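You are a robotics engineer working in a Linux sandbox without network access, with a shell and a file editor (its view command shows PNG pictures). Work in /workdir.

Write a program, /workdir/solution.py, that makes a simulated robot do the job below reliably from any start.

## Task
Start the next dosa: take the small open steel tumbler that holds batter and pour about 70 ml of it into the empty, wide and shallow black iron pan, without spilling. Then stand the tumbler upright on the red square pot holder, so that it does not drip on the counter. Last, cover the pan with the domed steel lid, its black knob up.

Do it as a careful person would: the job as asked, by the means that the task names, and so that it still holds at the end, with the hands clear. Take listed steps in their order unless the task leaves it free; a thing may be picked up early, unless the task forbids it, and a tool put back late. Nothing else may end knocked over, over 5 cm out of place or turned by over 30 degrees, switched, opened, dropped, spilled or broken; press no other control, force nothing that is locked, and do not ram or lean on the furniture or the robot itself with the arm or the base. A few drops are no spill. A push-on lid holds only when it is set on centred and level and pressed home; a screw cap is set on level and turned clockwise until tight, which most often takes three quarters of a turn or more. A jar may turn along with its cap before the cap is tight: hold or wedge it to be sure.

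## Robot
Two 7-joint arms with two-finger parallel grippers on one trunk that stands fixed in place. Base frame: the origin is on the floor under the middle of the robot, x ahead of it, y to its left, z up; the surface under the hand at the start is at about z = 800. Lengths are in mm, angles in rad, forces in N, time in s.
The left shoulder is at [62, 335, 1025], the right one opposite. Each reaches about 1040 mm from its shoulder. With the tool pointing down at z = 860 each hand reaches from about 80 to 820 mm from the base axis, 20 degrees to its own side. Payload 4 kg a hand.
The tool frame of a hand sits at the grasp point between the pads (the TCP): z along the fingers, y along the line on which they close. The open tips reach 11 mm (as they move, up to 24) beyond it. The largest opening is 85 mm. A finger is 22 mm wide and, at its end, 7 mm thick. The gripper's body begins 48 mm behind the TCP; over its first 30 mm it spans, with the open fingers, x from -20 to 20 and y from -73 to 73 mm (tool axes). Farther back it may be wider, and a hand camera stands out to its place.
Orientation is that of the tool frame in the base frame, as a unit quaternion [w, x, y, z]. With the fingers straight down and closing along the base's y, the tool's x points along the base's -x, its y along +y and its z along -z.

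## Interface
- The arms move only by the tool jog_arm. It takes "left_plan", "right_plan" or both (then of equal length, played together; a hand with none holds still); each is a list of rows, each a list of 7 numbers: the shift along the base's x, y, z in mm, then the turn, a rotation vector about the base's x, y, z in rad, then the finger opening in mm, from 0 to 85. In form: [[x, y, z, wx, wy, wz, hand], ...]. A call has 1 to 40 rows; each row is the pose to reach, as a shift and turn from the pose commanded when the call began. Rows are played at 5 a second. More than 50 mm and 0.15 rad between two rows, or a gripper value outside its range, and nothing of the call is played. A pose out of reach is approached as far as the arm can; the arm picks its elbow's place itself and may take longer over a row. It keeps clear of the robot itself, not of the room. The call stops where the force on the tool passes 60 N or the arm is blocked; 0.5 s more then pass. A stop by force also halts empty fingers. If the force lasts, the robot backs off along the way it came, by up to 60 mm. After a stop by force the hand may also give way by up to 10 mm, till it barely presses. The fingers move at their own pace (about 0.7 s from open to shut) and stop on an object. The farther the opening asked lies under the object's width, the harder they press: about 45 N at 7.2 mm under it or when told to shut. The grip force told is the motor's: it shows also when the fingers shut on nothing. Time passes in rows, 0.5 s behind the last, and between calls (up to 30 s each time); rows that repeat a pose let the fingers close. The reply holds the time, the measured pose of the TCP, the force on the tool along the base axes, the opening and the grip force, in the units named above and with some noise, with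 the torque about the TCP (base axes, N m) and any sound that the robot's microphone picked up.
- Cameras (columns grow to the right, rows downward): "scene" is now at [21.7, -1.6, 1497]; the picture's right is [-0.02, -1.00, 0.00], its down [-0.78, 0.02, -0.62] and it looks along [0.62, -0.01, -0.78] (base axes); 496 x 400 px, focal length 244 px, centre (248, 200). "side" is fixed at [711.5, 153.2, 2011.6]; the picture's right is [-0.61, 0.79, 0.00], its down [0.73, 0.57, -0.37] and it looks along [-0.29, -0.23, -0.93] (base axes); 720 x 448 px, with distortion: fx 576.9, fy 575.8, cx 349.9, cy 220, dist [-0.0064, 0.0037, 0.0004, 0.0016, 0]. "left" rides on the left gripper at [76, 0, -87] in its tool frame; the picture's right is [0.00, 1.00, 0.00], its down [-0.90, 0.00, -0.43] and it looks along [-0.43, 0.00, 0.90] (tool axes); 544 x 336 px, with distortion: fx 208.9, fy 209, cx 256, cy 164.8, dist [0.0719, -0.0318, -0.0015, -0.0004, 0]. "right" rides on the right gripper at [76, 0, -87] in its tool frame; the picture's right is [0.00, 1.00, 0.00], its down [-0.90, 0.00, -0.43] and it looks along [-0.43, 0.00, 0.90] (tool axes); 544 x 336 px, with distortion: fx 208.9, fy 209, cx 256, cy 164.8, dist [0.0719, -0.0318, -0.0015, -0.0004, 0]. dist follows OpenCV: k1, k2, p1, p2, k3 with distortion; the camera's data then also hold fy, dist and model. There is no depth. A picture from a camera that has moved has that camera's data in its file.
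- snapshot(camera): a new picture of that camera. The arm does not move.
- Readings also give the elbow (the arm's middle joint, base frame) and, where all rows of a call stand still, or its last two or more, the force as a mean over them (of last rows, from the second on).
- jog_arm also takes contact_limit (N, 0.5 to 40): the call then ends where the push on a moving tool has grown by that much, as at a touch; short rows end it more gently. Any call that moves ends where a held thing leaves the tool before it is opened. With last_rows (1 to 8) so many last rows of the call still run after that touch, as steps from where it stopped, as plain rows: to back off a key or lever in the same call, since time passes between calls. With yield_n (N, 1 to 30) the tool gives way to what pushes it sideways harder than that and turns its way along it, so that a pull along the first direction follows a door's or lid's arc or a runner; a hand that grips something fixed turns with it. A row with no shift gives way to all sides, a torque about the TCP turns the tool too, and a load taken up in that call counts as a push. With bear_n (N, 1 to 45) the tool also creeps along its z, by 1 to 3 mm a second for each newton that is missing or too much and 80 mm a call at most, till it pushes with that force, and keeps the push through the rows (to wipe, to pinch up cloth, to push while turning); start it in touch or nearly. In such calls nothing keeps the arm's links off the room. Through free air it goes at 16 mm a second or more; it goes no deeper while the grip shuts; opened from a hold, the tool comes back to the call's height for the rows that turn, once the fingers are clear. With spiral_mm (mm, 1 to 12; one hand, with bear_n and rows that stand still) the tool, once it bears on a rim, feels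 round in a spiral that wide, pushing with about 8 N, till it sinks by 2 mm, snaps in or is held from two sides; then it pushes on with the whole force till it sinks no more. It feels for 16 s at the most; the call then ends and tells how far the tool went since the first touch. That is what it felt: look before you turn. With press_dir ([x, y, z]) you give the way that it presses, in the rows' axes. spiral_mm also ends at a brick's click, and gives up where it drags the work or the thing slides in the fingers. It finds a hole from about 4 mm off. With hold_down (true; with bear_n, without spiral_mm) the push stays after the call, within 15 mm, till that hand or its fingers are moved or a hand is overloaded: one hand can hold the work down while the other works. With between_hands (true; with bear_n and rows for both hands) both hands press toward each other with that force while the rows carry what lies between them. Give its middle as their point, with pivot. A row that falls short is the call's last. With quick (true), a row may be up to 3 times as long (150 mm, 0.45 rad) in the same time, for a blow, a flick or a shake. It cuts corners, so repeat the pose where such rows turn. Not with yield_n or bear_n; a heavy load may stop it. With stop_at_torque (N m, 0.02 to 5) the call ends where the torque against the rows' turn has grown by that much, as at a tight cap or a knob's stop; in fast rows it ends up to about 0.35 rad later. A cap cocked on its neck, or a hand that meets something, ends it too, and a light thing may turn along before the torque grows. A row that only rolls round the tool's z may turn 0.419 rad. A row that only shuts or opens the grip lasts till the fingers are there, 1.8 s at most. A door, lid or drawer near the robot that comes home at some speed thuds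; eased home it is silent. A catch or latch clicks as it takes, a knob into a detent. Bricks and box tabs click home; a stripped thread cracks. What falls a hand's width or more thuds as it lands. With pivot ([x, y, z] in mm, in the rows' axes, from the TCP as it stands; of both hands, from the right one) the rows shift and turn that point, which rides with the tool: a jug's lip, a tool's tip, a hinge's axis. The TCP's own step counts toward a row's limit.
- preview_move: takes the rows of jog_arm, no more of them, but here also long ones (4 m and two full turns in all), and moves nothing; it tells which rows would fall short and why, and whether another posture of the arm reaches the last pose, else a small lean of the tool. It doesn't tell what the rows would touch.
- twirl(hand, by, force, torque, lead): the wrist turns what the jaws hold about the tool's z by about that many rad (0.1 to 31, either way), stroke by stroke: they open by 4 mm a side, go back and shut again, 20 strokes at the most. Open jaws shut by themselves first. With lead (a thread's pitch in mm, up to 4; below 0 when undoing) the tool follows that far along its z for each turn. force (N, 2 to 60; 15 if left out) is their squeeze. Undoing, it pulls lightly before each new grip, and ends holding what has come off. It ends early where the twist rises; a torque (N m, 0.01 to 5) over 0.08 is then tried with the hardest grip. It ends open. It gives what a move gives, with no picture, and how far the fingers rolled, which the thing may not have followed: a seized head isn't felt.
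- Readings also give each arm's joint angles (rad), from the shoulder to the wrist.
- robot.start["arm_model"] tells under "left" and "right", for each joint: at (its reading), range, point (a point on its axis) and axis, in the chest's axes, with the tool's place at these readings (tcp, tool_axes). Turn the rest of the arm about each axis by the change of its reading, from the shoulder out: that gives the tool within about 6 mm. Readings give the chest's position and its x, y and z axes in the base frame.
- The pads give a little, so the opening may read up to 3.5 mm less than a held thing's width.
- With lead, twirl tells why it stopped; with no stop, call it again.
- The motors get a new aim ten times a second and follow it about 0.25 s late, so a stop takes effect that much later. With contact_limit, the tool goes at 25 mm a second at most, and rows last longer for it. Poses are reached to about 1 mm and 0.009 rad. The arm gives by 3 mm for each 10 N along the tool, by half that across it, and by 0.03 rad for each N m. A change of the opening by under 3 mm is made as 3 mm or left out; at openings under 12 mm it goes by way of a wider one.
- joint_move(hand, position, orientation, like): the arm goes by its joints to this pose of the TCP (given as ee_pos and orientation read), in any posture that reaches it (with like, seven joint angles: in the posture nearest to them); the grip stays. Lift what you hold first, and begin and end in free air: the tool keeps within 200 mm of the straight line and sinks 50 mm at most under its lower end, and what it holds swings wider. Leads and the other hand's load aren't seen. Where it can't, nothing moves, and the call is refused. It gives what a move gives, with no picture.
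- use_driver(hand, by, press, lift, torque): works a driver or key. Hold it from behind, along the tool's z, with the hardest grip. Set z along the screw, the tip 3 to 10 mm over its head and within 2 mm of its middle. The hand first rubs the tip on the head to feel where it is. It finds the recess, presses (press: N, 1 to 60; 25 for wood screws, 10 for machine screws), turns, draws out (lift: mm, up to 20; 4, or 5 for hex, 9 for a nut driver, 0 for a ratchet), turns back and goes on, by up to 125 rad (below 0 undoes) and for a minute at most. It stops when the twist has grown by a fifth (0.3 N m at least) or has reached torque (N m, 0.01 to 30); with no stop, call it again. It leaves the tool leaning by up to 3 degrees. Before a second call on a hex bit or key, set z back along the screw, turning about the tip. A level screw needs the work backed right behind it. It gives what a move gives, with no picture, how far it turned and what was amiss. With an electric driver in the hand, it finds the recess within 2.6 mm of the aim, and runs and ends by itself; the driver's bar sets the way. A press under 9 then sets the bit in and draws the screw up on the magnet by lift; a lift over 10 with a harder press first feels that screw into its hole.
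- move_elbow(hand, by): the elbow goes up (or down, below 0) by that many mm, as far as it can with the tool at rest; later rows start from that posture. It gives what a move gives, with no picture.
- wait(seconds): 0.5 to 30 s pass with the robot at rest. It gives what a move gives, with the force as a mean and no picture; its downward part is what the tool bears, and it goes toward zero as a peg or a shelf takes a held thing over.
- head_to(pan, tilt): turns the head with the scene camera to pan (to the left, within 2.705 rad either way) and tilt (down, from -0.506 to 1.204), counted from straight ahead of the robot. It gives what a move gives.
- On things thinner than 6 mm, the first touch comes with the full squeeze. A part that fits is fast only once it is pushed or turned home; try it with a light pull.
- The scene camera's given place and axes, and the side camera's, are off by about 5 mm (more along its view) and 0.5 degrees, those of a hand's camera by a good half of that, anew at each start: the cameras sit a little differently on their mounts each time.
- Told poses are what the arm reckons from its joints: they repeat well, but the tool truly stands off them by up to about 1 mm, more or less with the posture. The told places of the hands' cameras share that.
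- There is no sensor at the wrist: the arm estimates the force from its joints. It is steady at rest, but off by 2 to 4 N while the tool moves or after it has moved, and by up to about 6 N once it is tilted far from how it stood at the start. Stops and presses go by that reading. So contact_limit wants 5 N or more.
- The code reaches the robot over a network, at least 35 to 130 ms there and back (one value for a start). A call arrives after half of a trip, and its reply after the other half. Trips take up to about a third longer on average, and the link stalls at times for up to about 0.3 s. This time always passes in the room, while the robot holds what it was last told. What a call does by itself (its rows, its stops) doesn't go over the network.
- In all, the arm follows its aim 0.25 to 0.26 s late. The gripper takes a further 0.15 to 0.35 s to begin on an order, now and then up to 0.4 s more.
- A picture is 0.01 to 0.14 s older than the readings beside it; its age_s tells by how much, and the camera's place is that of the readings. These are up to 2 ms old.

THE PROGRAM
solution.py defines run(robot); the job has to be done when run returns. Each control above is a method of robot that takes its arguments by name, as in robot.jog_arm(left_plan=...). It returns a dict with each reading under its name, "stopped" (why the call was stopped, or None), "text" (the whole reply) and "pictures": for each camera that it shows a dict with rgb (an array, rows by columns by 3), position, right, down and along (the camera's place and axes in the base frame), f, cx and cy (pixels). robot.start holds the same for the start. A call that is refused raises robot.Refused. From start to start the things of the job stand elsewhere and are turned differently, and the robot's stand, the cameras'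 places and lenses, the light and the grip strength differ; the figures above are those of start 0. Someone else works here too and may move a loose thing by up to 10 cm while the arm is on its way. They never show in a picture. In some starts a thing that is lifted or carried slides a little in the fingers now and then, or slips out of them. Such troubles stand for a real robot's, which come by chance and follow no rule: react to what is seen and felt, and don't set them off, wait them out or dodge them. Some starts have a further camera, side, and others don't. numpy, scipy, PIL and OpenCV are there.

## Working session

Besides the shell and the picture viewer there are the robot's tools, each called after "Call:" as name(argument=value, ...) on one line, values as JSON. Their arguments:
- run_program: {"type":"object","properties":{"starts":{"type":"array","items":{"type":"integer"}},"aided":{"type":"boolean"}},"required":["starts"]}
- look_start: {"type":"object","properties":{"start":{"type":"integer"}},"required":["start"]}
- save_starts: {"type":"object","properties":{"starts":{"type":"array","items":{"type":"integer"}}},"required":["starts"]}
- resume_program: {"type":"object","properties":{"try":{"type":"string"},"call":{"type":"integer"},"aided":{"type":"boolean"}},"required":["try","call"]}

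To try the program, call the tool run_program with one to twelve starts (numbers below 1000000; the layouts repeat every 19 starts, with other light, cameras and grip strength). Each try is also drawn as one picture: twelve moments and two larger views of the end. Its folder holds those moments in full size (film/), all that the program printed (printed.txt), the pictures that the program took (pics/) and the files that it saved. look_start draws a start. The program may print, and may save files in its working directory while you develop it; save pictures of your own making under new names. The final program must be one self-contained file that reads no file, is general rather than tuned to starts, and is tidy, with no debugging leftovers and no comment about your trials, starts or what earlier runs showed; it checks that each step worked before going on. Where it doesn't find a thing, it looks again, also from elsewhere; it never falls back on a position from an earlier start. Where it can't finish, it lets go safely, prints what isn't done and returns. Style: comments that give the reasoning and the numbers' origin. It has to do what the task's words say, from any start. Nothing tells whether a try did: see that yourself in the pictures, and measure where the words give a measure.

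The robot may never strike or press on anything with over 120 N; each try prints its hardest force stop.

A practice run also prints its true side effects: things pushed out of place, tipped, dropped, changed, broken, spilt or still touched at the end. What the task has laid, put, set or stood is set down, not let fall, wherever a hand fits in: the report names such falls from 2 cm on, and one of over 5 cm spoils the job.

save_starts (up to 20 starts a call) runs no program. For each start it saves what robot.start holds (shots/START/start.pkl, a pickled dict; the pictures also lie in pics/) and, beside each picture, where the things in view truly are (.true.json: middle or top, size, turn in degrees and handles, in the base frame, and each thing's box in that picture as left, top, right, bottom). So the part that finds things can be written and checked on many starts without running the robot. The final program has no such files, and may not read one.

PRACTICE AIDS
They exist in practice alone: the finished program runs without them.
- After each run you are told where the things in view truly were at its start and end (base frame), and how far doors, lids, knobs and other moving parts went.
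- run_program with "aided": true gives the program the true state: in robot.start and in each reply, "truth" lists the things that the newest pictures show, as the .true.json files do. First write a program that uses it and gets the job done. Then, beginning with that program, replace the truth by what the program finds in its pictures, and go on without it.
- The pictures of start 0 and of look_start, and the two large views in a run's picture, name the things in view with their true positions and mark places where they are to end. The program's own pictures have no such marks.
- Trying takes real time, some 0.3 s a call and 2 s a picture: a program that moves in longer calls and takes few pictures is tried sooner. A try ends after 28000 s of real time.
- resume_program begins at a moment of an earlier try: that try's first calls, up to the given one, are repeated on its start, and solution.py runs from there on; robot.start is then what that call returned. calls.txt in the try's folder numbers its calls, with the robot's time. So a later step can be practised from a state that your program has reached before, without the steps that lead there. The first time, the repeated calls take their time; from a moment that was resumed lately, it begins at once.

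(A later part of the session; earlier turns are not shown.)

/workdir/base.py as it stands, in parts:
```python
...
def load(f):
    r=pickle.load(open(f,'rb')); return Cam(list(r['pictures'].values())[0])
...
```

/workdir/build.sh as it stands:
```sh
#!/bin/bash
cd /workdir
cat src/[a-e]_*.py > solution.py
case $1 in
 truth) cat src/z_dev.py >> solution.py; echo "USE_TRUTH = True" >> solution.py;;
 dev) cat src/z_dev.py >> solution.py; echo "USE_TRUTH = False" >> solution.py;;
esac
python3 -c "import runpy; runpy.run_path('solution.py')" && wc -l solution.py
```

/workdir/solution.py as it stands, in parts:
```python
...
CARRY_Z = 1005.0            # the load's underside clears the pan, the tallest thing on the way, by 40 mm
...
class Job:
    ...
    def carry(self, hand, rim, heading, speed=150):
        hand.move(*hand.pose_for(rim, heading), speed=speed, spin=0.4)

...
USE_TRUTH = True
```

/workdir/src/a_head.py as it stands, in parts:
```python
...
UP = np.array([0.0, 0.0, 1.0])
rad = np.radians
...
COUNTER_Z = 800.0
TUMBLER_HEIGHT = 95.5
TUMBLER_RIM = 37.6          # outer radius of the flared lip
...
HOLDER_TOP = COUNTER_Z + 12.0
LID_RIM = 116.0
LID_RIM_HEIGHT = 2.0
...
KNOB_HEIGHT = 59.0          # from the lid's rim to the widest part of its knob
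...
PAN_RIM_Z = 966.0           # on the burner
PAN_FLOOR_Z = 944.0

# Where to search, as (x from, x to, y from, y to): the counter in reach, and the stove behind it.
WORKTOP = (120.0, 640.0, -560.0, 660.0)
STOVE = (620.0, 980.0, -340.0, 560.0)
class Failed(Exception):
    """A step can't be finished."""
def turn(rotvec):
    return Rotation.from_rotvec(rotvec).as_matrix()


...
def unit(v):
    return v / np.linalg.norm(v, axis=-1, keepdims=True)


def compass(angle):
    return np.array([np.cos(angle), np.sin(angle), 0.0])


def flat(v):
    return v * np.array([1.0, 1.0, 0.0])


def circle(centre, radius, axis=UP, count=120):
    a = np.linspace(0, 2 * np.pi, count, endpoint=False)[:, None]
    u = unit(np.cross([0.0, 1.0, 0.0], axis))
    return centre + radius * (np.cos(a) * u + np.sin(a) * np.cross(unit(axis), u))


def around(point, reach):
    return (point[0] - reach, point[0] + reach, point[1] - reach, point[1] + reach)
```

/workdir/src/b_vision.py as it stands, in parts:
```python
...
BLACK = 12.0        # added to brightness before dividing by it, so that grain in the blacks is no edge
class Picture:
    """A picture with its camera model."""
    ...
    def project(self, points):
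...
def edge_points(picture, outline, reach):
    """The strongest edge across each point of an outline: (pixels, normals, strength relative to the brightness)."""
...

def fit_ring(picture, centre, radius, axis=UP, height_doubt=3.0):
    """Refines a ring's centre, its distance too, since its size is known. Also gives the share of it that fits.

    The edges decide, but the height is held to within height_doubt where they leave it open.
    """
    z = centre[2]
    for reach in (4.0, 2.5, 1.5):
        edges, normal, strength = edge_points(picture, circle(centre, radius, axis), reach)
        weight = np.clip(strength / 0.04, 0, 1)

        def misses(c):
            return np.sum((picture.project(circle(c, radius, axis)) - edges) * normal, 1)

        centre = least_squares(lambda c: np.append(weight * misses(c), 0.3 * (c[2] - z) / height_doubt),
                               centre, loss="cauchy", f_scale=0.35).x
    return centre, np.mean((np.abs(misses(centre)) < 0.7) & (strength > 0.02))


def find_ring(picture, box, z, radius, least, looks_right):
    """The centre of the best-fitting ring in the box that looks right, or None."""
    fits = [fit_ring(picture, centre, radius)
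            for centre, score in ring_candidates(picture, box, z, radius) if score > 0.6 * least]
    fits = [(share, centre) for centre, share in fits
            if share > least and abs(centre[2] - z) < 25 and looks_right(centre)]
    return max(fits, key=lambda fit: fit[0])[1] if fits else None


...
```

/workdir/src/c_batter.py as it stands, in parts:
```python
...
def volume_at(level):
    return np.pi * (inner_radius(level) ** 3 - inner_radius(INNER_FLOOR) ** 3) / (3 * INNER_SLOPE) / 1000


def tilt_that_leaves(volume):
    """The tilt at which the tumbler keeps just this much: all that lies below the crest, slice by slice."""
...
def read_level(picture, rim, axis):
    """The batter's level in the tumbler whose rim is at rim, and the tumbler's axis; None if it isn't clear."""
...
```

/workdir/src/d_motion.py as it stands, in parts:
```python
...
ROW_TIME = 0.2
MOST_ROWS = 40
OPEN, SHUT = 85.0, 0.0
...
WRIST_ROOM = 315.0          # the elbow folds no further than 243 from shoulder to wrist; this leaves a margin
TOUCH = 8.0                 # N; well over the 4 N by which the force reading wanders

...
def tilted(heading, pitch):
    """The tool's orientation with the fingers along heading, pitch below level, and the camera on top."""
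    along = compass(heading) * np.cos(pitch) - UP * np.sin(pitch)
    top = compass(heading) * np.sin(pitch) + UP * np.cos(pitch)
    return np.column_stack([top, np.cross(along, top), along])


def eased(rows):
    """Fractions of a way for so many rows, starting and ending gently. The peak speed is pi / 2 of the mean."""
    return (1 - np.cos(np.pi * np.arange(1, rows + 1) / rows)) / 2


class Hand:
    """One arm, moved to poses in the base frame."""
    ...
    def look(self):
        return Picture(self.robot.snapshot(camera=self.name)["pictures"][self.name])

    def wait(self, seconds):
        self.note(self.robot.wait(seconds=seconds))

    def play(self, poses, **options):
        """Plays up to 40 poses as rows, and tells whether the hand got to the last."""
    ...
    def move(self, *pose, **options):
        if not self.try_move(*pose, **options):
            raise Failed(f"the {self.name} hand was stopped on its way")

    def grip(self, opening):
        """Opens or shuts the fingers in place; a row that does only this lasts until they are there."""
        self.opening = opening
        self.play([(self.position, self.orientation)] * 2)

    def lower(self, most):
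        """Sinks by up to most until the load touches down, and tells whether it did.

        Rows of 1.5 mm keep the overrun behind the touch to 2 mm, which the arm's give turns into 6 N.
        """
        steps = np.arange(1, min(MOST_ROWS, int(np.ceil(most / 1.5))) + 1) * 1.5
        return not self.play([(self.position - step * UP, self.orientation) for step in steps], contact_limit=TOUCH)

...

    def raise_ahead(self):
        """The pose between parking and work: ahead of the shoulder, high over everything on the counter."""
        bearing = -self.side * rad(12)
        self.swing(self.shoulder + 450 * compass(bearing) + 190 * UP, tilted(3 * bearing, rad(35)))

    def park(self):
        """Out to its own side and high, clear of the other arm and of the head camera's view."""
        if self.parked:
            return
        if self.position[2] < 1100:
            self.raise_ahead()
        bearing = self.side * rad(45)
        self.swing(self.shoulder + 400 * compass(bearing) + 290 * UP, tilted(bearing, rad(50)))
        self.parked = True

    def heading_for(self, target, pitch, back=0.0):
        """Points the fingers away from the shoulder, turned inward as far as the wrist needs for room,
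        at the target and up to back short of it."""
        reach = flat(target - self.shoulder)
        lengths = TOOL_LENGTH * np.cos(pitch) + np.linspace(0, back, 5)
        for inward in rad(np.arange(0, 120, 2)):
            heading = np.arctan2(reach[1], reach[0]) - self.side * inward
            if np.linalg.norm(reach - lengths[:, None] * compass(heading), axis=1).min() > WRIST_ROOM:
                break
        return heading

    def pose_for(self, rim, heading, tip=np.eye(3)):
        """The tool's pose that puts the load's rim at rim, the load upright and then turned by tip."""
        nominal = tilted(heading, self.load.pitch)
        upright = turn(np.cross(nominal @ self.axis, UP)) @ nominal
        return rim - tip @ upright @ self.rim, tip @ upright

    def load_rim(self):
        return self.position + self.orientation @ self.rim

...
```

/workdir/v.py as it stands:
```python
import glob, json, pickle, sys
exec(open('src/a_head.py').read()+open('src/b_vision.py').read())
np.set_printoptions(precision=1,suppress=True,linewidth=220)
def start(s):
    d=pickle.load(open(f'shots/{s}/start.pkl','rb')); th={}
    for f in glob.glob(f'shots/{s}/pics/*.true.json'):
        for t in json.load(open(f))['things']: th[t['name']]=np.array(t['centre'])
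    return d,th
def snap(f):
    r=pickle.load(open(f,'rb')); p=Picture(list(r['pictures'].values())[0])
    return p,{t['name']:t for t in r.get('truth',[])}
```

```bash
cd /workdir && mkdir -p old && cp -r src old/src_v1 && python3 - <<'E'
import re
p='src/b_vision.py'; s=open(p).read()
# circle with a batch of poses is not needed; free the ring's lean
old=s[s.index('def fit_ring('):s.index('def find_ring(')]
new='''def fit_ring(picture, centre, radius, axis=UP, lean_doubt=1e-4):
    """Refines a ring of known size: its centre, its axis and the share of it that fits an edge.

    The edges decide. Where they leave it open, the height is held to 3 mm and the axis to lean_doubt.
    """
    sideways = circle(0, 1, axis, 4)[:2] * lean_doubt

    def ring(p):
        return circle(centre + p[:3], radius, axis + p[3:] @ sideways)

    def misses(p):
        return np.sum((picture.project(ring(p)) - edges) * normal, 1)

    p = np.zeros(5)
    for reach in (4.0, 2.5, 1.5):
        edges, normal, strength = edge_points(picture, ring(p), reach)
        weight = np.clip(strength / 0.04, 0, 1)
        p = least_squares(lambda p: np.append(weight * misses(p), [0.1, 0.3, 0.3] * p[2:]), p,
                          loss="cauchy", f_scale=0.35).x
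    return centre + p[:3], unit(axis + p[3:] @ sideways), np.mean((np.abs(misses(p)) < 0.7) & (strength > 0.02))


'''
s=s.replace(old,new)
s=s.replace("fits = [(share, centre) for centre, share in fits","fits = [(share, centre) for centre, _, share in fits")
open(p,'w').write(s)
E
cat > t8.py <<'E'
from v import *
for f in sorted(glob.glob('runs/007_start2/*check_load*')+glob.glob('runs/007_start2/*near_pan*')):
    r=pickle.load(open(f,'rb')); p,th=snap(f); h='right' if 'right' in f else 'left'
    w,x,y,z=r['last'][h+'_orientation']; R=Rotation.from_quat([x,y,z,w]).as_matrix(); P=np.array(r['last'][h+'_ee_pos'])
    pitch=rad(25 if h=='right' else 40); ax=np.array([np.cos(pitch),0,-np.sin(pitch)])
    rim0=np.array([23,-3,-5.] if h=='right' else [-48,0,43.])
    out=[]
    for ld in (1e-4,0.05):
        c,a,sh=fit_ring(p,P+R@rim0,TUMBLER_RIM if h=='right' else LID_RIM,R@ax,ld)
        a=R.T@a
        out+=[R.T@(c-P),np.degrees([np.arctan2(-a[2],a[0])-pitch,a[1]]),round(sh,2)]
    print(f[-28:],*out)
E
python3 t8.py
```

```text
nap_020_right_check_load.pkl [23.1 -3.2 -4.8] [-0. -0.] 0.98 [23.2 -3.3 -4.9] [-0.2 -0.2] 0.98
nap_022_right_check_load.pkl [23.2 -3.4 -4.6] [-0. -0.] 0.97 [23.3 -3.5 -4.7] [-0.3 -0.2] 0.97
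/snap_024_right_near_pan.pkl [23.  -3.3 -4.7] [ 0. -0.] 0.88 [23.  -3.3 -4.6] [ 0.  -0.1] 0.88
/snap_026_right_near_pan.pkl [23.  -3.8 -4.1] [ 0. -0.] 0.81 [23.1 -4.2 -4.4] [-0.2 -1.2] 0.92
nap_030_right_check_load.pkl [23.5 -3.7 -5.5] [-0. -0.] 0.94 [23.6 -3.7 -5.5] [-0.4 -0.1] 0.98
nap_032_right_check_load.pkl [23.  -3.  -5.7] [ 0. -0.] 0.92 [23.  -3.1 -5.6] [ 0.  -0.3] 0.93
nap_038_right_check_load.pkl [23.1 -3.8 -5.7] [0. 0.] 0.91 [23.  -3.7 -5.6] [0.3 0.2] 0.94
nap_040_right_check_load.pkl [23.  -2.7 -5.3] [-0. -0.] 0.82 [23.2 -2.7 -5.5] [-0.4 -0.2] 0.8
nap_046_right_check_load.pkl [23.4 -3.7 -5.3] [0. 0.] 0.9 [23.2 -3.7 -5.2] [0.4 0.1] 0.94
nap_055_right_check_load.pkl [23.8 -3.6 -4.7] [-0. -0.] 0.93 [23.9 -3.7 -4.8] [-0.2 -0.3] 0.93
snap_081_left_check_load.pkl [-48.9   0.2  43.3] [-0.  0.] 0.59 [-49.    1.   43.2] [0.  0.6] 0.59
snap_083_left_check_load.pkl [-48.8   0.6  43.4] [0. 0.] 0.55 [-48.9   0.9  43.4] [0.  0.2] 0.54
2/snap_085_left_near_pan.pkl [-49.   -0.1  43.7] [-0.  0.] 0.52 [-48.4  -2.   43.5] [-0.5 -1.2] 0.52
2/snap_087_left_near_pan.pkl [-48.9  -0.1  43. ] [-0.  0.] 0.57 [-47.2   0.6  44.8] [-1.7  0.5] 0.6
snap_089_left_check_load.pkl [-48.9  -0.2  43.2] [0. 0.] 0.63 [-50.6  -1.2  41.2] [ 1.8 -0.7] 0.62
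```

```bash
cd /workdir && python3 - <<'E'
p='src/b_vision.py'; s=open(p).read()
new='''def find_held(picture, rim, axis, radius, grasp_point, pads):
    """Refits a held ring that was last at rim and axis, as (rim, axis, share that fits).

    Between two pads it can only slide in their plane and turn about their line, so only that is searched.
    """
    grey = cv2.GaussianBlur(np.log(picture.rgb.mean(-1) + BLACK), (0, 0), 1.0)
    sharp = np.minimum(np.hypot(*np.gradient(grey)), 0.06)
    down, ahead = np.mgrid[-8:30:1.5, -15:15:1.5].reshape(2, -1, 1)
    slides = -down * axis + ahead * unit(np.cross(pads, axis))
    guesses = []
    for angle in rad(np.arange(-30, 31, 3)):
        swing = turn(pads * angle)
        centres = grasp_point + swing @ (rim - grasp_point) + slides
        pixels = picture.project(centres[:, None] + circle(0, radius, swing @ axis, 60))
        scores = map_coordinates(sharp, [pixels[..., 1], pixels[..., 0]], order=1).mean(1)
        guesses.append((scores.max(), centres[scores.argmax()], swing @ axis))
    guesses.sort(key=lambda guess: -guess[0])
    stayed = fit_ring(picture, rim, radius, axis, 0.03)
    slid = max((fit_ring(picture, centre, radius, lean, 0.03) for _, centre, lean in guesses[:3]), key=lambda fit: fit[2])
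    return slid if slid[2] > stayed[2] + 0.1 else stayed


'''
s=s.replace('def find_ring(',new+'def find_ring(')
open(p,'w').write(s)
E
cat > t9.py <<'E'
from v import *
import time
rng=np.random.default_rng(0)
for f in sorted(glob.glob('runs/007_start2/*check_load*')+glob.glob('runs/007_start2/*near_pan*')):
    r=pickle.load(open(f,'rb')); p,th=snap(f); h='right' if 'right' in f else 'left'
    w,x,y,z=r['last'][h+'_orientation']; R=Rotation.from_quat([x,y,z,w]).as_matrix(); P=np.array(r['last'][h+'_ee_pos'])
    pitch=rad(25 if h=='right' else 40); ax=np.array([np.cos(pitch),0,-np.sin(pitch)])
    rim0=np.array([23,-3,-5.] if h=='right' else [-48,0,43.])
    out=[]
    for k in range(3):
        S=turn(np.array([0,rad(rng.uniform(-20,20)),0])); sl=ax*rng.uniform(0,15)+np.cross([0,1,0],ax)*rng.uniform(-8,8)
        t0=time.time()
        c,a,sh=find_held(p,P+R@S@(rim0+sl),R@S@ax,TUMBLER_RIM if h=='right' else LID_RIM,P,R[:,1])
        a=R.T@a
        out+=[R.T@(c-P),np.degrees([np.arctan2(-a[2],a[0])-pitch,a[1]]),round(sh,2),'|']
    print(f[-28:-12],*out,round(time.time()-t0,2))
E
python3 t9.py
```

```text
nap_020_right_ch [23.2 -3.3 -4.9] [-0.2 -0.2] 0.98 | [23.2 -3.3 -4.9] [-0.2 -0.2] 0.98 | [23.2 -3.3 -4.9] [-0.2 -0.2] 0.98 | 0.26
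nap_022_right_ch [23.3 -3.5 -4.7] [-0.3 -0.2] 0.97 | [23.3 -3.5 -4.7] [-0.3 -0.2] 0.97 | [23.3 -3.5 -4.7] [-0.3 -0.2] 0.97 | 0.22
/snap_024_right_ [23.  -3.3 -4.6] [ 0.  -0.1] 0.88 | [23.3 -3.5 -5. ] [-0.5 -0.4] 0.88 | [23.3 -3.6 -5. ] [-0.5 -0.4] 0.88 | 0.2
/snap_026_right_ [23.1 -4.2 -4.4] [-0.3 -1.2] 0.92 | [23.1 -4.2 -4.4] [-0.3 -1.2] 0.92 | [23.1 -4.2 -4.4] [-0.3 -1.2] 0.92 | 0.21
nap_030_right_ch [23.6 -3.7 -5.5] [-0.4 -0.1] 0.98 | [23.6 -3.7 -5.5] [-0.4 -0.1] 0.98 | [23.6 -3.7 -5.5] [-0.4 -0.1] 0.98 | 0.25
nap_032_right_ch [23.  -3.1 -5.6] [ 0.  -0.3] 0.92 | [22.9 -3.  -5.6] [ 0.1 -0.1] 0.9 | [23.  -3.1 -5.6] [ 0.  -0.3] 0.93 | 0.38
nap_038_right_ch [23.  -3.7 -5.6] [0.3 0.2] 0.96 | [23.  -3.7 -5.6] [0.3 0.2] 0.96 | [23.  -3.7 -5.6] [0.3 0.2] 0.96 | 0.3
nap_040_right_ch [22.6 -2.5 -5.5] [0.8 0.2] 0.82 | [23.2 -2.7 -5.5] [-0.4 -0.2] 0.8 | [23.2 -2.7 -5.5] [-0.4 -0.2] 0.82 | 0.26
nap_046_right_ch [23.2 -3.7 -5.2] [0.4 0.1] 0.94 | [23.2 -3.7 -5.2] [0.4 0.1] 0.94 | [23.2 -3.7 -5.2] [0.4 0.1] 0.94 | 0.29
nap_055_right_ch [23.9 -3.7 -4.8] [-0.3 -0.3] 0.93 | [23.9 -3.7 -4.8] [-0.2 -0.3] 0.93 | [23.8 -3.7 -4.8] [-0.2 -0.3] 0.93 | 0.23
snap_081_left_ch [-49.5   1.8  42.3] [0.6 1.2] 0.64 | [-50.1   1.4  41.9] [1.1 0.9] 0.6 | [-49.7   1.3  42.3] [0.8 0.8] 0.6 | 0.25
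snap_083_left_ch [-49.1  -4.7  44.6] [ 0.  -3.4] 0.58 | [-46.1  -3.6  48.5] [-3.1 -2.6] 0.57 | [-47.7  -3.8  46.3] [-1.4 -2.7] 0.57 | 0.25
2/snap_085_left_ [-47.9  -0.6  44.5] [-1.1 -0.3] 0.52 | [-48.6   0.5  43.8] [-0.3  0.5] 0.53 | [-16.    1.9  42.9] [41.1  1. ] 0.39 | 0.3
2/snap_087_left_ [-44.1   3.3  50. ] [-4.9  2.2] 0.57 | [-46.5   0.4  45.8] [-2.4  0.4] 0.59 | [-34.9   3.8  66.9] [32.1  2.7] 0.42 | 0.33
snap_089_left_ch [-50.2   1.   41.7] [1.4 0.9] 0.63 | [-50.3  -1.1  41.5] [ 1.5 -0.6] 0.62 | [-50.7   0.5  41.1] [1.9 0.5] 0.63 | 0.2
```

```bash
cd /workdir && python3 - <<'E'
p='src/a_head.py'; s=open(p).read()
s=s.replace("PAN_FLOOR_Z = 944.0\n","LID_SEAT_Z = 960.0          # the lid's rim sits a little inside the pan's\n")
open(p,'w').write(s)
p='src/d_motion.py'; s=open(p).read()
s=s.replace('''TOUCH = 8.0 ''','''CARRY_Z = 1005.0            # a load's underside clears the pan, the tallest thing on the way, by 40 mm
TOUCH = 8.0 ''')
s=s.replace('''    def raise_ahead(self):
        """The pose between parking and work: ahead of the shoulder, high over everything on the counter."""
        bearing = -self.side * rad(12)
        self.swing(self.shoulder + 450 * compass(bearing) + 190 * UP, tilted(3 * bearing, rad(35)))

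    def park(self):
        """Out to its own side and high, clear of the other arm and of the head camera's view."""
        if self.parked:
            return
        if self.position[2] < 1100:
            self.raise_ahead()
''','''    def raise_ahead(self):
        """The pose between parking and work: ahead of the shoulder, high over everything on the counter."""
        bearing = -self.side * rad(12)
        self.swing(self.shoulder + 450 * compass(bearing) + 190 * UP, tilted(3 * bearing, rad(35)))

    def rise(self):
        """Straight up to where nothing is in the way: an empty hand open, a load upright."""
        if self.load:
            rim = self.load_rim()
            self.carry(flat(rim) + max(rim[2], CARRY_Z + self.load.rim_height) * UP, self.heading(), speed=100)
            return
        if self.opening != OPEN:
            self.grip(OPEN)
        clear = 1000.0 if self.position[0] < STOVE[0] else 1120.0    # over the tumbler; over the lid on the pan
        if self.position[2] < clear - 10:
            self.move(flat(self.position) + clear * UP, speed=100)

    def park(self):
        """Out to its own side and high, clear of the other arm and of the head camera's view."""
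        if self.parked:
            return
        self.rise()
        if self.position[2] < 1200:
            self.raise_ahead()
''')
s=s.replace('''    def load_rim(self):''','''    def carry(self, rim, heading, speed=150.0):
        self.move(*self.pose_for(rim, heading), speed=speed, spin=0.4)

    def look_at(self, spot):
        """A picture of spot from above and short of it, so that it shows beyond the fingers and their load."""
        if self.parked:
            self.raise_ahead()
        if self.load:
            stand = flat(spot) - 290 * compass(self.heading_for(spot, self.load.pitch))
            self.carry(stand + (CARRY_Z + self.load.rim_height + 30) * UP, self.heading_for(stand, self.load.pitch))
        else:
            heading = self.heading_for(spot, rad(40), back=150)
            self.swing(flat(spot) - 150 * compass(heading) + 1150 * UP, tilted(heading, rad(40)))
        return self.look()

    def check_load(self):
        """Measures how the load sits in the fingers now, as it may have slid. Gives the picture."""
        picture = self.look()
        rim, axis, share = find_held(picture, self.load_rim(), self.orientation @ self.axis, self.load.radius,
                                     self.position, self.orientation[:, 1])
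        if share < self.load.in_view:
            raise Failed(f"the {self.load.name} doesn't sit right in the fingers")
        self.rim, self.axis = self.orientation.T @ (rim - self.position), self.orientation.T @ axis
        return picture

    def load_rim(self):''')
open(p,'w').write(s)
E
cat > src/e_job.py <<'E'


# ---------------------------------------------------------------------------------- the job

AMOUNT = 70.0
FIRST_POUR = 60.0           # a degree of tilt is 4 ml, so this can't overshoot; the rest is topped up
CLOSE_ENOUGH = 3.0
LIP_BEARING = rad(60)       # from the fingers' heading to the point of the lip that pours: clear of the left finger
HEAD_VIEWS = ((0, 0.9), (0.4, 0.8), (-0.4, 0.8), (0, 0.6))
TRIES = 5


class Thing:
    """What a hand needs to know to take a round thing from the side."""

    def __init__(self, name, find, radius, rim_height, grip, pitch, width, in_view, way_in):
        self.name, self.find, self.radius, self.rim_height = name, find, radius, rim_height
        self.grip = grip            # the grasp point, as (short of the axis, above the rim)
        self.pitch, self.width = pitch, width
        self.in_view = in_view      # the least share of its rim that shows while it is held
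        self.way_in = way_in        # where to stop and look on the way to it, as (short of it, above it)

    def grasp_point(self, rim, heading, stand_off=(0, 0)):
        short, above = np.add(self.grip, stand_off)
        return rim - short * compass(heading) + above * UP


# Gripped 26 under the rim with the fingers 25 degrees down, the rim clears the palm by 7 mm, the hand camera
# sees the batter, and the wrist passes over the lid. The last stretch runs along the fingers, under the lip.
TUMBLER = Thing("tumbler", find_tumbler, TUMBLER_RIM, TUMBLER_HEIGHT, grip=(4, -26), pitch=rad(25), width=65,
                in_view=0.55, way_in=[(120, 130), (60, 58), (60, 28), (0, 0)])
# The pan is out of reach for a hand that points down. At 40 degrees the finger tips end 4 mm over the dome.
LID = Thing("lid", find_lid, LID_RIM, LID_RIM_HEIGHT, grip=(4, KNOB_HEIGHT + 3), pitch=rad(40), width=33,
            in_view=0.3, way_in=[(110, 140), (48, 48), (0, 0)])


class Job:
    def __init__(self, robot):
        self.robot = robot
        self.left, self.right = Hand(robot, "left"), Hand(robot, "right")
        self.at_first = None        # the batter in the tumbler before any was poured
        self.picked_from = None     # the load's rim and the hand's heading where it was taken
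        self.pan = None

    # ------------------------------------------------------------------ finding

    def views(self, hand, box):
        """Pictures of the box from one place after another: by the head, then by the hand."""
        for pan, tilt in HEAD_VIEWS:
            self.robot.head_to(pan=pan, tilt=tilt)
            yield Picture(self.robot.snapshot(camera="scene")["pictures"]["scene"])
        for y in np.linspace(box[2], box[3], 5)[1:4]:
            yield hand.look_at(np.array([np.mean(box[:2]), y, COUNTER_Z]))

    def search(self, hand, name, find, box):
        for picture in self.views(hand, box):
            found = find(picture, box)
            if found is not None:
                return found
        raise Failed(f"the {name} is nowhere to be seen")

    def locate_pan(self, hand):
        """The head sees the black pan poorly, so only what the hand camera confirms counts."""
        def confirmed(picture, box):
            guess = find_pan(picture, box)
            return None if guess is None else find_pan(hand.look_at(guess), around(guess, 130))

        if self.pan is not None:
            self.pan = find_pan(hand.look_at(self.pan), around(self.pan, 130))
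        if self.pan is None:
            self.pan = self.search(hand, "pan", confirmed, STOVE)
        return self.pan

    # ------------------------------------------------------------------ taking and setting down

    def close_in(self, hand, thing, rim, stand):
        """Goes to the grasp point and looks at each stop, beginning anew whenever the thing has been moved."""
        stop = 0
        for _ in range(TRIES * len(thing.way_in)):
            rim = flat(rim) + (stand + thing.rim_height) * UP
            if stop == 0:
                hand.rise()
                heading = hand.heading_for(rim, thing.pitch, back=thing.way_in[0][0])
                hand.swing(thing.grasp_point(rim, heading, thing.way_in[0]), tilted(heading, thing.pitch))
            else:
                hand.move(thing.grasp_point(rim, heading, thing.way_in[stop]), tilted(heading, thing.pitch), speed=60)
            seen = thing.find(hand.look(), around(rim, 130), stand)
            if seen is None:
                raise Failed(f"the {thing.name} is out of the hand's sight")
            # The head's aim is good to 25 mm. Closer in, the open fingers have 5 mm to spare.
            stop = stop + 1 if np.linalg.norm(flat(seen - rim)) < (5 if stop else 25) else 0
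            rim = flat(seen) + rim[2] * UP
            if stop == len(thing.way_in):
                return rim, heading
        raise Failed(f"the {thing.name} doesn't stay in its place")

    def take(self, hand, thing, rim=None, stand=COUNTER_Z):
        if rim is None:
            self.left.park()
            self.right.park()
            rim = self.search(hand, thing.name, thing.find, WORKTOP)
        if hand.parked:
            hand.raise_ahead()
        self.picked_from = rim, _ = self.close_in(hand, thing, rim, stand)
        hand.grip(SHUT)
        if abs(hand.gap - thing.width) > 6:
            raise Failed(f"the fingers missed the {thing.name}")
        hand.load = thing
        hand.rim, hand.axis = hand.orientation.T @ (rim - hand.position), hand.orientation.T @ UP
        hand.check_load()
        hand.rise()
        hand.check_load()

    def set_down(self, hand, rim, heading):
        """Lowers the load until it rests with its rim at rim, lets go and backs out the way it came in."""
        thing = hand.load
        hand.carry(rim + 45 * UP, heading, speed=100)
        hand.check_load()
        hand.carry(rim + 14 * UP, heading, speed=60)
        for _ in range(3):
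            touched = hand.lower(hand.load_rim()[2] - rim[2] + 10)
            hand.check_load()
            # A stop well above the place is a quirk of the force reading, or else it comes again.
            if touched and hand.load_rim()[2] - rim[2] < 9:
                break
        else:
            raise Failed(f"the {thing.name} doesn't come to rest where it should")
        hand.load = None
        hand.grip(OPEN)
        grasp = hand.position
        for short, above in thing.way_in[-2::-1]:
            hand.move(grasp - short * compass(heading) + above * UP, speed=80)

    # ------------------------------------------------------------------ the steps

    def batter_left(self):
        hand = self.right
        hand.wait(3)
        picture = hand.check_load()
        level, axis = read_level(picture, hand.load_rim(), hand.orientation @ hand.axis)
        print("level %.1f vol %.1f" % (level, volume_at(level)), np.degrees(axis[:2]))
        return volume_at(level)

    def pour(self):
        hand = self.right
        if not hand.load:
            self.take(hand, TUMBLER)
        pan = self.locate_pan(hand)
        heading = hand.heading_for(pan, TUMBLER.pitch)
        outward = compass(heading + LIP_BEARING)

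        def pose(tilt):
            tip = turn(np.cross(UP, outward) * tilt)
            foot = (tip @ (-10 * outward - TUMBLER_HEIGHT * UP))[2]
            lip = flat(pan) - 8 * outward + (PAN_RIM_Z + 14 - min(foot, -30)) * UP
            return hand.pose_for(lip - tip @ outward * TUMBLER_RIM, heading, tip)

        def tip(start, end, rate):
            rows = min(MOST_ROWS, int(np.ceil(np.pi / 2 * abs(end - start) / rate / ROW_TIME)) + 1)
            if not hand.play([pose(start + (end - start) * f) for f in eased(rows)]):
                raise Failed("the tumbler can't be tilted")

        position, orientation = pose(0)
        hand.move(position + 25 * UP, orientation, speed=150)
        hand.move(position, orientation, speed=80)
        left = self.batter_left()
        self.at_first = self.at_first or left
        extra = 0.0
        for round_ in range(5):
            poured = self.at_first - left
            print("poured %.1f" % poured)
            if poured > AMOUNT - CLOSE_ENOUGH:
                break
            tilt = tilt_that_leaves(self.at_first - (FIRST_POUR if poured < FIRST_POUR - 10 else AMOUNT)) + extra
            brink = tilt_that_leaves(left) - rad(6)
            print("tilt", np.degrees([brink, tilt]))
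            tip(0, brink, rad(25))
            hand.check_load()
            tip(brink, tilt, rad(4))
            hand.wait(6)
            hand.look()
            tip(tilt, 0, rad(25))
            left = self.batter_left()
            extra = np.clip(tilt - tilt_that_leaves(left), -rad(2), rad(2))
        hand.rise()

    def stand_tumbler(self):
        hand = self.right
        if not hand.load:
            self.take(hand, TUMBLER)
        holder = self.search(hand, "pot holder", find_holder, WORKTOP)
        for _ in range(TRIES):
            heading = hand.heading_for(holder, TUMBLER.pitch, back=TUMBLER.way_in[0][0])
            hand.carry(flat(holder) + (CARRY_Z + TUMBLER_HEIGHT) * UP, heading)
            aim, holder = holder, self.search(hand, "pot holder", find_holder, WORKTOP)
            if np.linalg.norm(holder - aim) < 15:
                break
        self.set_down(hand, holder + TUMBLER_HEIGHT * UP, heading)
        picture = hand.look()
        print("tumbler on holder", find_tumbler(picture, around(holder, 60), HOLDER_TOP), find_holder(picture, around(holder, 60)))

    def cover_pan(self):
        hand = self.left
        if not hand.load:
            self.take(hand, LID)
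        pan = flat(self.locate_pan(hand))
        heading = hand.heading_for(pan, LID.pitch)
        hand.carry(pan + (CARRY_Z + 20) * UP, heading)
        self.set_down(hand, pan + (LID_SEAT_Z + LID_RIM_HEIGHT) * UP, heading)
        print("lid on pan", find_lid(hand.look(), around(pan, 60), LID_SEAT_Z), pan)

    def last_look(self):
        self.left.park()
        self.right.park()
        picture = next(self.views(self.right, WORKTOP))
        print("end", find_tumbler(picture, WORKTOP, HOLDER_TOP), find_holder(picture, WORKTOP), find_lid(picture, STOVE, LID_SEAT_Z))

    # ------------------------------------------------------------------ mishaps

    def persist(self, step):
        for tries_left in reversed(range(TRIES)):
            try:
                for hand in (self.left, self.right):
                    hand.rise()
                return step()
            except (Failed, self.robot.Refused) as why:
                if not tries_left:
                    raise
                print(f"Trying again, since {why}.")

    def let_go(self):
        for hand in (self.left, self.right):
            hand.rise()
            if hand.load:
                rim, heading = self.picked_from
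                hand.carry(flat(rim) + hand.load_rim()[2] * UP, heading)
                self.set_down(hand, rim, heading)
            hand.park()


def run(robot):
    job = Job(robot)
    steps = [(job.pour, "pouring 70 ml into the pan"), (job.stand_tumbler, "standing the tumbler on the pot holder"),
             (job.cover_pan, "covering the pan"), (job.last_look, "the last check")]
    for done, (step, _) in enumerate(steps):
        try:
            job.persist(step)
        except (Failed, robot.Refused) as why:
            print(f"Stopped, since {why}. Not done: {'; '.join(name for _, name in steps[done:])}.")
            job.let_go()
            return
E
cat > src/z_dev.py <<'E'


# ---- development harness
import pickle, inspect
np.set_printoptions(precision=1, suppress=True, linewidth=200)
_truth = {}
_notes = []
class _Spy:
    def __init__(s, robot): s._r = robot; s.start = s.last = robot.start; s.Refused = robot.Refused; s.n = 0; s._t(robot.start)
    def _t(s, r):
        for t in r.get("truth", []):
            old = _truth.get(t["name"])
            if old and np.linalg.norm(np.subtract(old["centre"], t["centre"])) > 3:
                h = {"steel tumbler": "right", "steel pan lid": "left"}.get(t["name"])
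                if not h or s.last[h + "_finger_gap"] > 80: print("MOVED #%d" % s.n, t["name"], old["centre"], t["centre"])
            _truth[t["name"]] = t
    def __getattr__(s, name):
        def call(**kw):
            r = getattr(s._r, name)(**kw); s.n += 1; s._t(r)
            who = [f.function for f in inspect.stack()[1:9] if not f.function.startswith("<")]
            if name == "snapshot":
                tag = "-".join([w for w in who if w not in ("look", "look_at", "views", "search", "confirmed")][:2])
                pickle.dump(dict(r, last={k: v for k, v in s.last.items() if k not in ("pictures", "text")}), open("snap_%03d_%s_%s.pkl" % (s.n, kw["camera"], tag), "wb"))
                for n in ("steel tumbler", "steel pan lid"):
                    for t in r.get("truth", []):
                        h = "right" if "tumb" in n else "left"
                        if t["name"] == n and s.last[h + "_finger_gap"] < 80:
                            w, x, y, z = s.last[h + "_orientation"]
                            print("   #%d true in hand" % s.n, Rotation.from_quat([x, y, z, w]).as_matrix().T @ (np.array(t["centre"]) - s.last[h + "_ee_pos"]), "tilt", t["tilt"])
            else:
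                s.last = r
                h = kw.get("hand") or ("left" if "left_plan" in kw else "right" if "right_plan" in kw else None)
                extra = [l for l in r["text"].split("\n") if "reach" in l or "sound" in l or "heard" in l]
                if h:
                    print("   #%d t%.0f %s %s" % (s.n, r["time_s"], h[0], "/".join(who[1:5])), np.round(r[h + "_ee_pos"]).astype(int), "q", np.array(r[h + "_joint angles"]), "ez %.0f gap %.1f" % (r[h + "_elbow"][2], r[h + "_finger_gap"]), r["stopped"] or "", extra or "")
                if extra or r["stopped"] and "contact_limit" not in kw: print("EVENT #%d" % s.n, (r["stopped"] or "")[:150], str(extra)[:200])
            return r
        return call
def _logged(find, name, z):
    def f(picture, box, *a, **k):
        c = find(picture, box, *a, **k)
        t = _truth.get(name)
        if t:
            t = np.array([*t["centre"][:2], t["foot_top_z"][z > 0] + (2 if z == 0 else -0.5)])
            print("   find", name, None if c is None else c - t)
            if USE_TRUTH: return t
        else: print("   find", name, c)
        return c
    return f
find_tumbler = TUMBLER.find = _logged(find_tumbler, "steel tumbler", 1)
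find_lid = LID.find = _logged(find_lid, "steel pan lid", 0)
find_pan = _logged(find_pan, "iron dosa pan", 1)
find_holder = _logged(find_holder, "pot holder", 1)
_check = Hand.check_load
def check_load(self):
    try: return _check(self)
    finally:
        if self.load: print("   held", self.rim, np.degrees([np.arctan2(-self.axis[2], self.axis[0]) - self.load.pitch, self.axis[1]]), "share %.2f" % _share[0], "rim z %.1f" % self.load_rim()[2])
Hand.check_load = check_load
_share = [0]; _held = find_held
def find_held(*a):
    r = _held(*a); _share[0] = r[2]; return r
_run = run
def run(robot):
    import sys
    out = sys.stdout
    sys.stdout = open("log.txt", "w", buffering=1)
    try: _run(_Spy(robot))
    finally: sys.stdout = out
    print("".join(l for l in open("log.txt") if l[:5] in ("MOVED", "EVENT", "Tryin", "Stopp", "Done:"))[-500:])
E
./build.sh truth
```

```text
833 solution.py
```

Call:
run_program(starts=[3,4,5,6,7,8], aided=true)

```text
start 3: the program ran to its end; ended at 260 s after 115 calls; force stops 0; side effects: none; picture: runs/008_start3/film.png
truly, at the start (base frame, mm): steel tumbler middle [486.0, 77.0, 848.0], turned 151.0 degrees; iron dosa pan middle [829.0, -79.0, 954.0], turned -101.0 degrees; pot holder middle [455.0, 282.0, 806.0], turned -40.0 degrees; steel pan lid middle [400.0, -253.0, 832.0], turned 1.0 degrees; middle burner knob middle [638.0, 157.0, 881.0], turned to 0.0 degrees (shut 0.0, open 170.0); right burner knob middle [638.0, -75.0, 881.0], turned to 0.0 degrees (shut 0.0, open 170.0); dinner plate middle [700.0, 128.0, 922.0], turned -90.0 degrees; ragi dosa middle [701.0, 130.0, 916.0], its own corners [[670.0, 221.0, 917.0], [607.0, 120.0, 911.0], [711.0, 37.0, 914.0], [795.0, 132.0, 916.0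]], 100% lying open
truly, at the end (base frame, mm): steel tumbler middle [451.0, 280.0, 858.0], turned 134.0 degrees; iron dosa pan middle [830.0, -79.0, 954.0], turned -101.0 degrees; pot holder middle [455.0, 281.0, 806.0], turned -40.0 degrees; steel pan lid middle [832.0, -80.0, 993.0], turned 33.0 degrees
truly, parts that move: middle burner knob turns from 0 (shut) to 170 (open) degrees: 0 at the start, 0 to 0 on the way, 0 at the end; right burner knob turns from 0 (shut) to 170 (open) degrees: 0 at the start, 0 to 0 on the way, 0 at the end; left burner knob turns from 0 (shut) to 170 (open) degrees: 0 at the start, 0 to 0 on the way, 0 at the end; right pot cupboard door turns from 0 (shut) to 108 (open) degrees: 0 at the start, 0 to 0 on the way, 0 at the end
 [902.0, 157.0, 905.0] [828.0, -74.0, 905.0]
MOVED #108 drip tray [828.0, -74.0, 905.0] [902.0, 157.0, 905.0]
MOVED #109 drip tray [902.0, 157.0, 905.0] [828.0, -74.0, 905.0]
MOVED #109 drip tray [828.0, -74.0, 905.0] [902.0, 157.0, 905.0]
MOVED #110 drip tray [902.0, 157.0, 905.0] [828.0, -74.0, 905.0]
MOVED #110 drip tray [828.0, -74.0, 905.0] [902.0, 157.0, 905.0]
MOVED #111 drip tray [902.0, 157.0, 905.0] [828.0, -74.0, 905.0]
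MOVED #111 drip tray [828.0, -74.0, 905.0] [902.0, 157.0, 905.0]

start 4: the program ran to its end; ended at 221 s after 91 calls; force stops 0; side effects: none; picture: runs/008_start4/film.png
truly, at the start (base frame, mm): steel tumbler middle [416.0, -30.0, 848.0], turned -70.0 degrees; iron dosa pan middle [779.0, -79.0, 954.0], turned -101.0 degrees; pot holder middle [399.0, 425.0, 806.0], turned -121.0 degrees; steel pan lid middle [349.0, -290.0, 832.0], turned 179.0 degrees; right burner knob middle [588.0, -74.0, 881.0], turned to 0.0 degrees (shut 0.0, open 170.0); dinner plate middle [649.0, 128.0, 922.0], turned -90.0 degrees; ragi dosa middle [651.0, 131.0, 916.0], its own corners [[620.0, 221.0, 917.0], [557.0, 120.0, 911.0], [661.0, 37.0, 914.0], [745.0, 132.0, 916.0]], 100% lying open; left burner knob middle [588.0, 383.0, 881.0], turned to 0.0 degrees (shut 0.0, open 170.0); oil spoon middle [565.0, -300.0, 807.0], turned 82.0 degrees
truly, at the end (base frame, mm): steel tumbler middle [402.0, 427.0, 858.0], turned -88.0 degrees; iron dosa pan middle [779.0, -79.0, 954.0], turned -101.0 degrees; pot holder middle [398.0, 423.0, 806.0], turned -121.0 degrees; steel pan lid middle [773.0, -75.0, 993.0], turned -146.0 degrees; lid middle [690.0, -495.0, 1079.0], turned 180.0 degrees
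truly, parts that move: right burner knob turns from 0 (shut) to 170 (open) degrees: 0 at the start, 0 to 0 on the way, 0 at the end; left burner knob turns from 0 (shut) to 170 (open) degrees: 0 at the start, 0 to 0 on the way, 0 at the end; middle burner knob turns from 0 (shut) to 170 (open) degrees: 0 at the start, 0 to 0 on the way, 0 at the end; left pot cupboard door turns from 0 (shut) to 108 (open) degrees: 0 at the start, 0 to 0 on the way, 0 at the end; right pot cupboard door turns from 0 (shut) to 108 (open) degrees: 0 at the start, 0 to 0 on the way, 0 at the end
ay [852.0, 157.0, 905.0] [778.0, -73.0, 905.0]
MOVED #86 drip tray [778.0, -73.0, 905.0] [852.0, 157.0, 905.0]
MOVED #87 drip tray [852.0, 157.0, 905.0] [778.0, -73.0, 905.0]
MOVED #87 drip tray [778.0, -73.0, 905.0] [852.0, 157.0, 905.0]
MOVED #88 low pan support [778.0, -73.0, 925.0] [778.0, 387.0, 925.0]
MOVED #88 lid [722.0, -363.0, 940.0] [690.0, -495.0, 1079.0]
MOVED #88 burner head [852.0, 157.0, 913.0] [778.0, 387.0, 913.0]
MOVED #88 drip tray [852.0, 157.0, 905.0] [778.0, 387.0, 905.0]

start 5: the program crashed; ended at 262 s after 118 calls; force stops 0; side effects: tawa lid is still touched; picture: runs/008_start5/film.png
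truly, at the start (base frame, mm): steel tumbler middle [454.0, 161.0, 848.0], turned 112.0 degrees; iron dosa pan middle [829.0, -29.0, 954.0], turned -101.0 degrees; pot holder middle [396.0, 472.0, 806.0], turned -82.0 degrees; steel pan lid middle [344.0, -69.0, 832.0], turned 175.0 degrees; right burner knob middle [638.0, -25.0, 881.0], turned to 0.0 degrees (shut 0.0, open 170.0)
truly, at the end (base frame, mm): steel tumbler middle [397.0, 469.0, 859.0], turned 93.0 degrees; iron dosa pan middle [829.0, -29.0, 954.0], turned -101.0 degrees; pot holder middle [397.0, 471.0, 806.0], turned -82.0 degrees; steel pan lid middle [846.0, -33.0, 1019.0], turned -112.0 degrees; low pan support middle [828.0, -24.0, 925.0], turned -45.0 degrees; drip tray middle [828.0, -24.0, 905.0], turned -70.0 degrees; square trivet middle [891.0, 210.0, 945.0], turned -94.0 degrees; right burner knob middle [638.0, -25.0, 881.0], turned to 0.0 degrees (shut 0.0, open 170.0); tall pan support middle [902.0, 207.0, 927.0], turned -47.0 degrees; burner head middle [902.0, 207.0, 913.0], turned -90.0 degrees; drip tray middle [902.0, 207.0, 905.0], turned -70.0 degrees; dinner plate middle [700.0, 178.0, 922.0], turned -90.0 degrees; ragi dosa middle [701.0, 180.0, 916.0], its own corners [[670.0, 271.0, 917.0], [608.0, 170.0, 911.0], [711.0, 87.0, 914.0], [795.0, 182.0, 916.0]], 100% lying open; wooden spatula middle [736.0, -244.0, 869.0], turned -178.0 degrees; lid middle [771.0, -313.0, 940.0], turned -72.0 degrees; steel oil bowl middle [738.0, -216.0, 831.0], turned -90.0 degrees
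truly, parts that move: right burner knob turns from 0 (shut) to 170 (open) degrees: 0 at the start, 0 to 0 on the way, 0 at the end; middle burner knob turns from 0 (shut) to 170 (open) degrees: 0 at the start, 0 to 0 on the way, 0 at the end; left burner knob turns from 0 (shut) to 170 (open) degrees: 0 at the start, 0 to 0 on the way, 0 at the end; left pot cupboard door turns from 0 (shut) to 108 (open) degrees: 0 at the start, 0 to 0 on the way, 0 at the end
Traceback (most recent call last):
  File "solution.py", line 758, in run
    job.persist(step)
    ~~~~~~~~~~~^^^^^^
  File "solution.py", line 735, in persist
    hand.rise()
    ~~~~~~~~~^^
  File "solution.py", line 445, in rise
    self.carry(flat(rim) + max(rim[2], CARRY_Z + self.load.rim_height) * UP, self.heading(), speed=100)
    ~~~~~~~~~~^^^^^^^^^^^^^^^^^^^^^^^^^^^^^^^^^^^^^^^^^^^^^^^^^^^^^^^^^^^^^^^^^^^^^^^^^^^^^^^^^^^^^^^^^
  File "solution.py", line 482, in carry
    self.move(*self.pose_for(rim, heading), speed=speed, spin=0.4)
    ~~~~~~~~~^^^^^^^^^^^^^^^^^^^^^^^^^^^^^^^^^^^^^^^^^^^^^^^^^^^^^
  File "solution.py", line 407, in move
    raise Failed(f"the {self.name} hand was stopped on its way")
<run_path>.Failed: the left hand was stopped on its way

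During handling of the above exception, another exception occurred:

Traceback (most recent call last):
  File "solution.py", line 830, in run
    try: _run(_Spy(robot))
         ~~~~^^^^^^^^^^^^^
  File "solution.py", line 761, in run
    job.let_go()
    ~~~~~~~~~~^^
  File "solution.py", line 744, in let_go
    hand.rise()
    ~~~~~~~~~^^
  File "solution.py", line 445, in rise
    self.carry(flat(rim) + max(rim[2], CARRY_Z + self.load.rim_height) * UP, self.heading(), speed=100)
    ~~~~~~~~~~^^^^^^^^^^^^^^^^^^^^^^^^^^^^^^^^^^^^^^^^^^^^^^^^^^^^^^^^^^^^^^^^^^^^^^^^^^^^^^^^^^^^^^^^^
  File "solution.py", line 482, in carry
    self.move(*self.pose_for(rim, heading), speed=speed, spin=0.4)
    ~~~~~~~~~^^^^^^^^^^^^^^^^^^^^^^^^^^^^^^^^^^^^^^^^^^^^^^^^^^^^^
  File "solution.py", line 407, in move
    raise Failed(f"the {self.name} hand was stopped on its way")
<run_path>.Failed: the left hand was stopped on its way

start 6: the program ran to its end; ended at 219 s after 91 calls; force stops 0; side effects: none; picture: runs/008_start6/film.png
truly, at the start (base frame, mm): steel tumbler middle [354.0, -15.0, 848.0], turned -4.0 degrees; iron dosa pan middle [829.0, -79.0, 954.0], turned -101.0 degrees; pot holder middle [329.0, 291.0, 806.0], turned 2.0 degrees; steel pan lid middle [348.0, -304.0, 832.0], turned -8.0 degrees; middle burner knob middle [638.0, 157.0, 881.0], turned to 0.0 degrees (shut 0.0, open 170.0); right burner knob middle [638.0, -74.0, 881.0], turned to 0.0 degrees (shut 0.0, open 170.0); tongs middle [565.0, -375.0, 815.0], turned -87.0 degrees; dinner plate middle [699.0, 128.0, 922.0], turned -90.0 degrees; ragi dosa middle [701.0, 131.0, 916.0], its own corners [[670.0, 221.0, 917.0], [607.0, 120.0, 911.0], [711.0, 37.0, 914.0],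 [795.0, 132.0, 916.0]], 100% lying open; oil spoon middle [615.0, -300.0, 807.0], turned 82.0 degrees
truly, at the end (base frame, mm): steel tumbler middle [329.0, 294.0, 859.0], turned -18.0 degrees; iron dosa pan middle [829.0, -79.0, 954.0], turned -101.0 degrees; pot holder middle [330.0, 289.0, 806.0], turned 2.0 degrees; steel pan lid middle [825.0, -78.0, 993.0], turned 29.0 degrees
truly, parts that move: middle burner knob turns from 0 (shut) to 170 (open) degrees: 0 at the start, 0 to 0 on the way, 0 at the end; right burner knob turns from 0 (shut) to 170 (open) degrees: 0 at the start, 0 to 0 on the way, 0 at the end; left burner knob turns from 0 (shut) to 170 (open) degrees: 0 at the start, 0 to 0 on the way, 0 at the end; left pot cupboard door turns from 0 (shut) to 108 (open) degrees: 0 at the start, 0 to 0 on the way, 0 at the end; right pot cupboard door turns from 0 (shut) to 108 (open) degrees: 0 at the start, 0 to 0 on the way, 0 at the end
ip tray [902.0, 157.0, 905.0] [828.0, -73.0, 905.0]
MOVED #84 drip tray [828.0, -73.0, 905.0] [902.0, 157.0, 905.0]
MOVED #85 drip tray [902.0, 157.0, 905.0] [828.0, -73.0, 905.0]
MOVED #85 drip tray [828.0, -73.0, 905.0] [902.0, 157.0, 905.0]
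MOVED #86 drip tray [902.0, 157.0, 905.0] [828.0, -73.0, 905.0]
MOVED #86 drip tray [828.0, -73.0, 905.0] [902.0, 157.0, 905.0]
MOVED #87 drip tray [902.0, 157.0, 905.0] [828.0, -73.0, 905.0]
MOVED #87 drip tray [828.0, -73.0, 905.0] [902.0, 157.0, 905.0]

start 7: the program ran to its end; ended at 220 s after 91 calls; force stops 0; side effects: none; picture: runs/008_start7/film.png
truly, at the start (base frame, mm): steel tumbler middle [333.0, 92.0, 848.0], turned -2.0 degrees; iron dosa pan middle [779.0, -129.0, 954.0], turned -101.0 degrees; pot holder middle [426.0, 302.0, 806.0], turned -88.0 degrees; steel pan lid middle [335.0, -320.0, 832.0], turned -95.0 degrees; right burner knob middle [588.0, -125.0, 881.0], turned to 0.0 degrees (shut 0.0, open 170.0); dinner plate middle [650.0, 78.0, 922.0], turned -90.0 degrees; ragi dosa middle [651.0, 81.0, 916.0], its own corners [[620.0, 171.0, 917.0], [557.0, 70.0, 911.0], [661.0, -13.0, 914.0], [745.0, 82.0, 916.0]], 100% lying open; left burner knob middle [588.0, 333.0, 881.0], turned to 0.0 degrees (shut 0.0, open 170.0)
truly, at the end (base frame, mm): steel tumbler middle [426.0, 303.0, 858.0], turned -40.0 degrees; iron dosa pan middle [779.0, -129.0, 954.0], turned -101.0 degrees; pot holder middle [426.0, 300.0, 806.0], turned -88.0 degrees; steel pan lid middle [781.0, -131.0, 993.0], turned -60.0 degrees; lid middle [690.0, -545.0, 1079.0], turned 180.0 degrees; paprika jar middle [690.0, -545.0, 1045.0], turned 180.0 degrees
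truly, parts that move: right burner knob turns from 0 (shut) to 170 (open) degrees: 0 at the start, 0 to 0 on the way, 0 at the end; left burner knob turns from 0 (shut) to 170 (open) degrees: 0 at the start, 0 to 0 on the way, 0 at the end; middle burner knob turns from 0 (shut) to 170 (open) degrees: 0 at the start, 0 to 0 on the way, 0 at the end; right pot cupboard door turns from 0 (shut) to 108 (open) degrees: 0 at the start, 0 to 0 on the way, 0 at the end
52.0, 107.0, 905.0] [778.0, -124.0, 905.0]
MOVED #86 drip tray [778.0, -124.0, 905.0] [852.0, 107.0, 905.0]
MOVED #87 drip tray [852.0, 107.0, 905.0] [778.0, -124.0, 905.0]
MOVED #87 drip tray [778.0, -124.0, 905.0] [852.0, 107.0, 905.0]
MOVED #88 low pan support [778.0, -124.0, 925.0] [778.0, 337.0, 925.0]
MOVED #88 burner head [852.0, 107.0, 913.0] [778.0, 337.0, 913.0]
MOVED #88 lid [721.0, -413.0, 940.0] [690.0, -545.0, 1079.0]
MOVED #88 drip tray [852.0, 107.0, 905.0] [778.0, 337.0, 905.0]

start 8: the program ran to its end; ended at 253 s after 105 calls; force stops 0; side effects: none; picture: runs/008_start8/film.png
truly, at the start (base frame, mm): steel tumbler middle [380.0, 20.0, 848.0], turned -139.0 degrees; iron dosa pan middle [829.0, -129.0, 954.0], turned -101.0 degrees; pot holder middle [463.0, 373.0, 806.0], turned 141.0 degrees; steel pan lid middle [364.0, -360.0, 832.0], turned 159.0 degrees; right burner knob middle [638.0, -124.0, 881.0], turned to 0.0 degrees (shut 0.0, open 170.0)
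truly, at the end (base frame, mm): steel tumbler middle [462.0, 372.0, 859.0], turned -169.0 degrees; iron dosa pan middle [829.0, -129.0, 954.0], turned -101.0 degrees; pot holder middle [463.0, 372.0, 806.0], turned 141.0 degrees; steel pan lid middle [370.0, -382.0, 832.0], turned 159.0 degrees
truly, parts that move: right burner knob turns from 0 (shut) to 170 (open) degrees: 0 at the start, 0 to 0 on the way, 0 at the end; middle burner knob turns from 0 (shut) to 170 (open) degrees: 0 at the start, 0 to 0 on the way, 0 at the end; left burner knob turns from 0 (shut) to 170 (open) degrees: 0 at the start, 0 to 0 on the way, 0 at the end; left pot cupboard door turns from 0 (shut) to 108 (open) degrees: 0 at the start, 0 to 0 on the way, 0 at the end; right pot cupboard door turns from 0 (shut) to 108 (open) degrees: 0 at the start, 0 to 0 on the way, 0 at the end
 short by 10.0 mm and 0.0 rad)']
Stopped, since the left hand was stopped on its way. Not done: covering the pan; the last check.
MOVED #94 drip tray [902.0, 107.0, 905.0] [828.0, -123.0, 905.0]
MOVED #94 drip tray [828.0, -123.0, 905.0] [902.0, 107.0, 905.0]
MOVED #95 lid [772.0, -413.0, 940.0] [735.0, -545.0, 957.0]
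MOVED #95 lid [735.0, -545.0, 957.0] [772.0, -413.0, 940.0]
MOVED #96 lid [772.0, -413.0, 940.0] [735.0, -545.0, 957.0]
MOVED #97 lid [735.0, -545.0, 957.0] [772.0, -413.0, 940.0]
```

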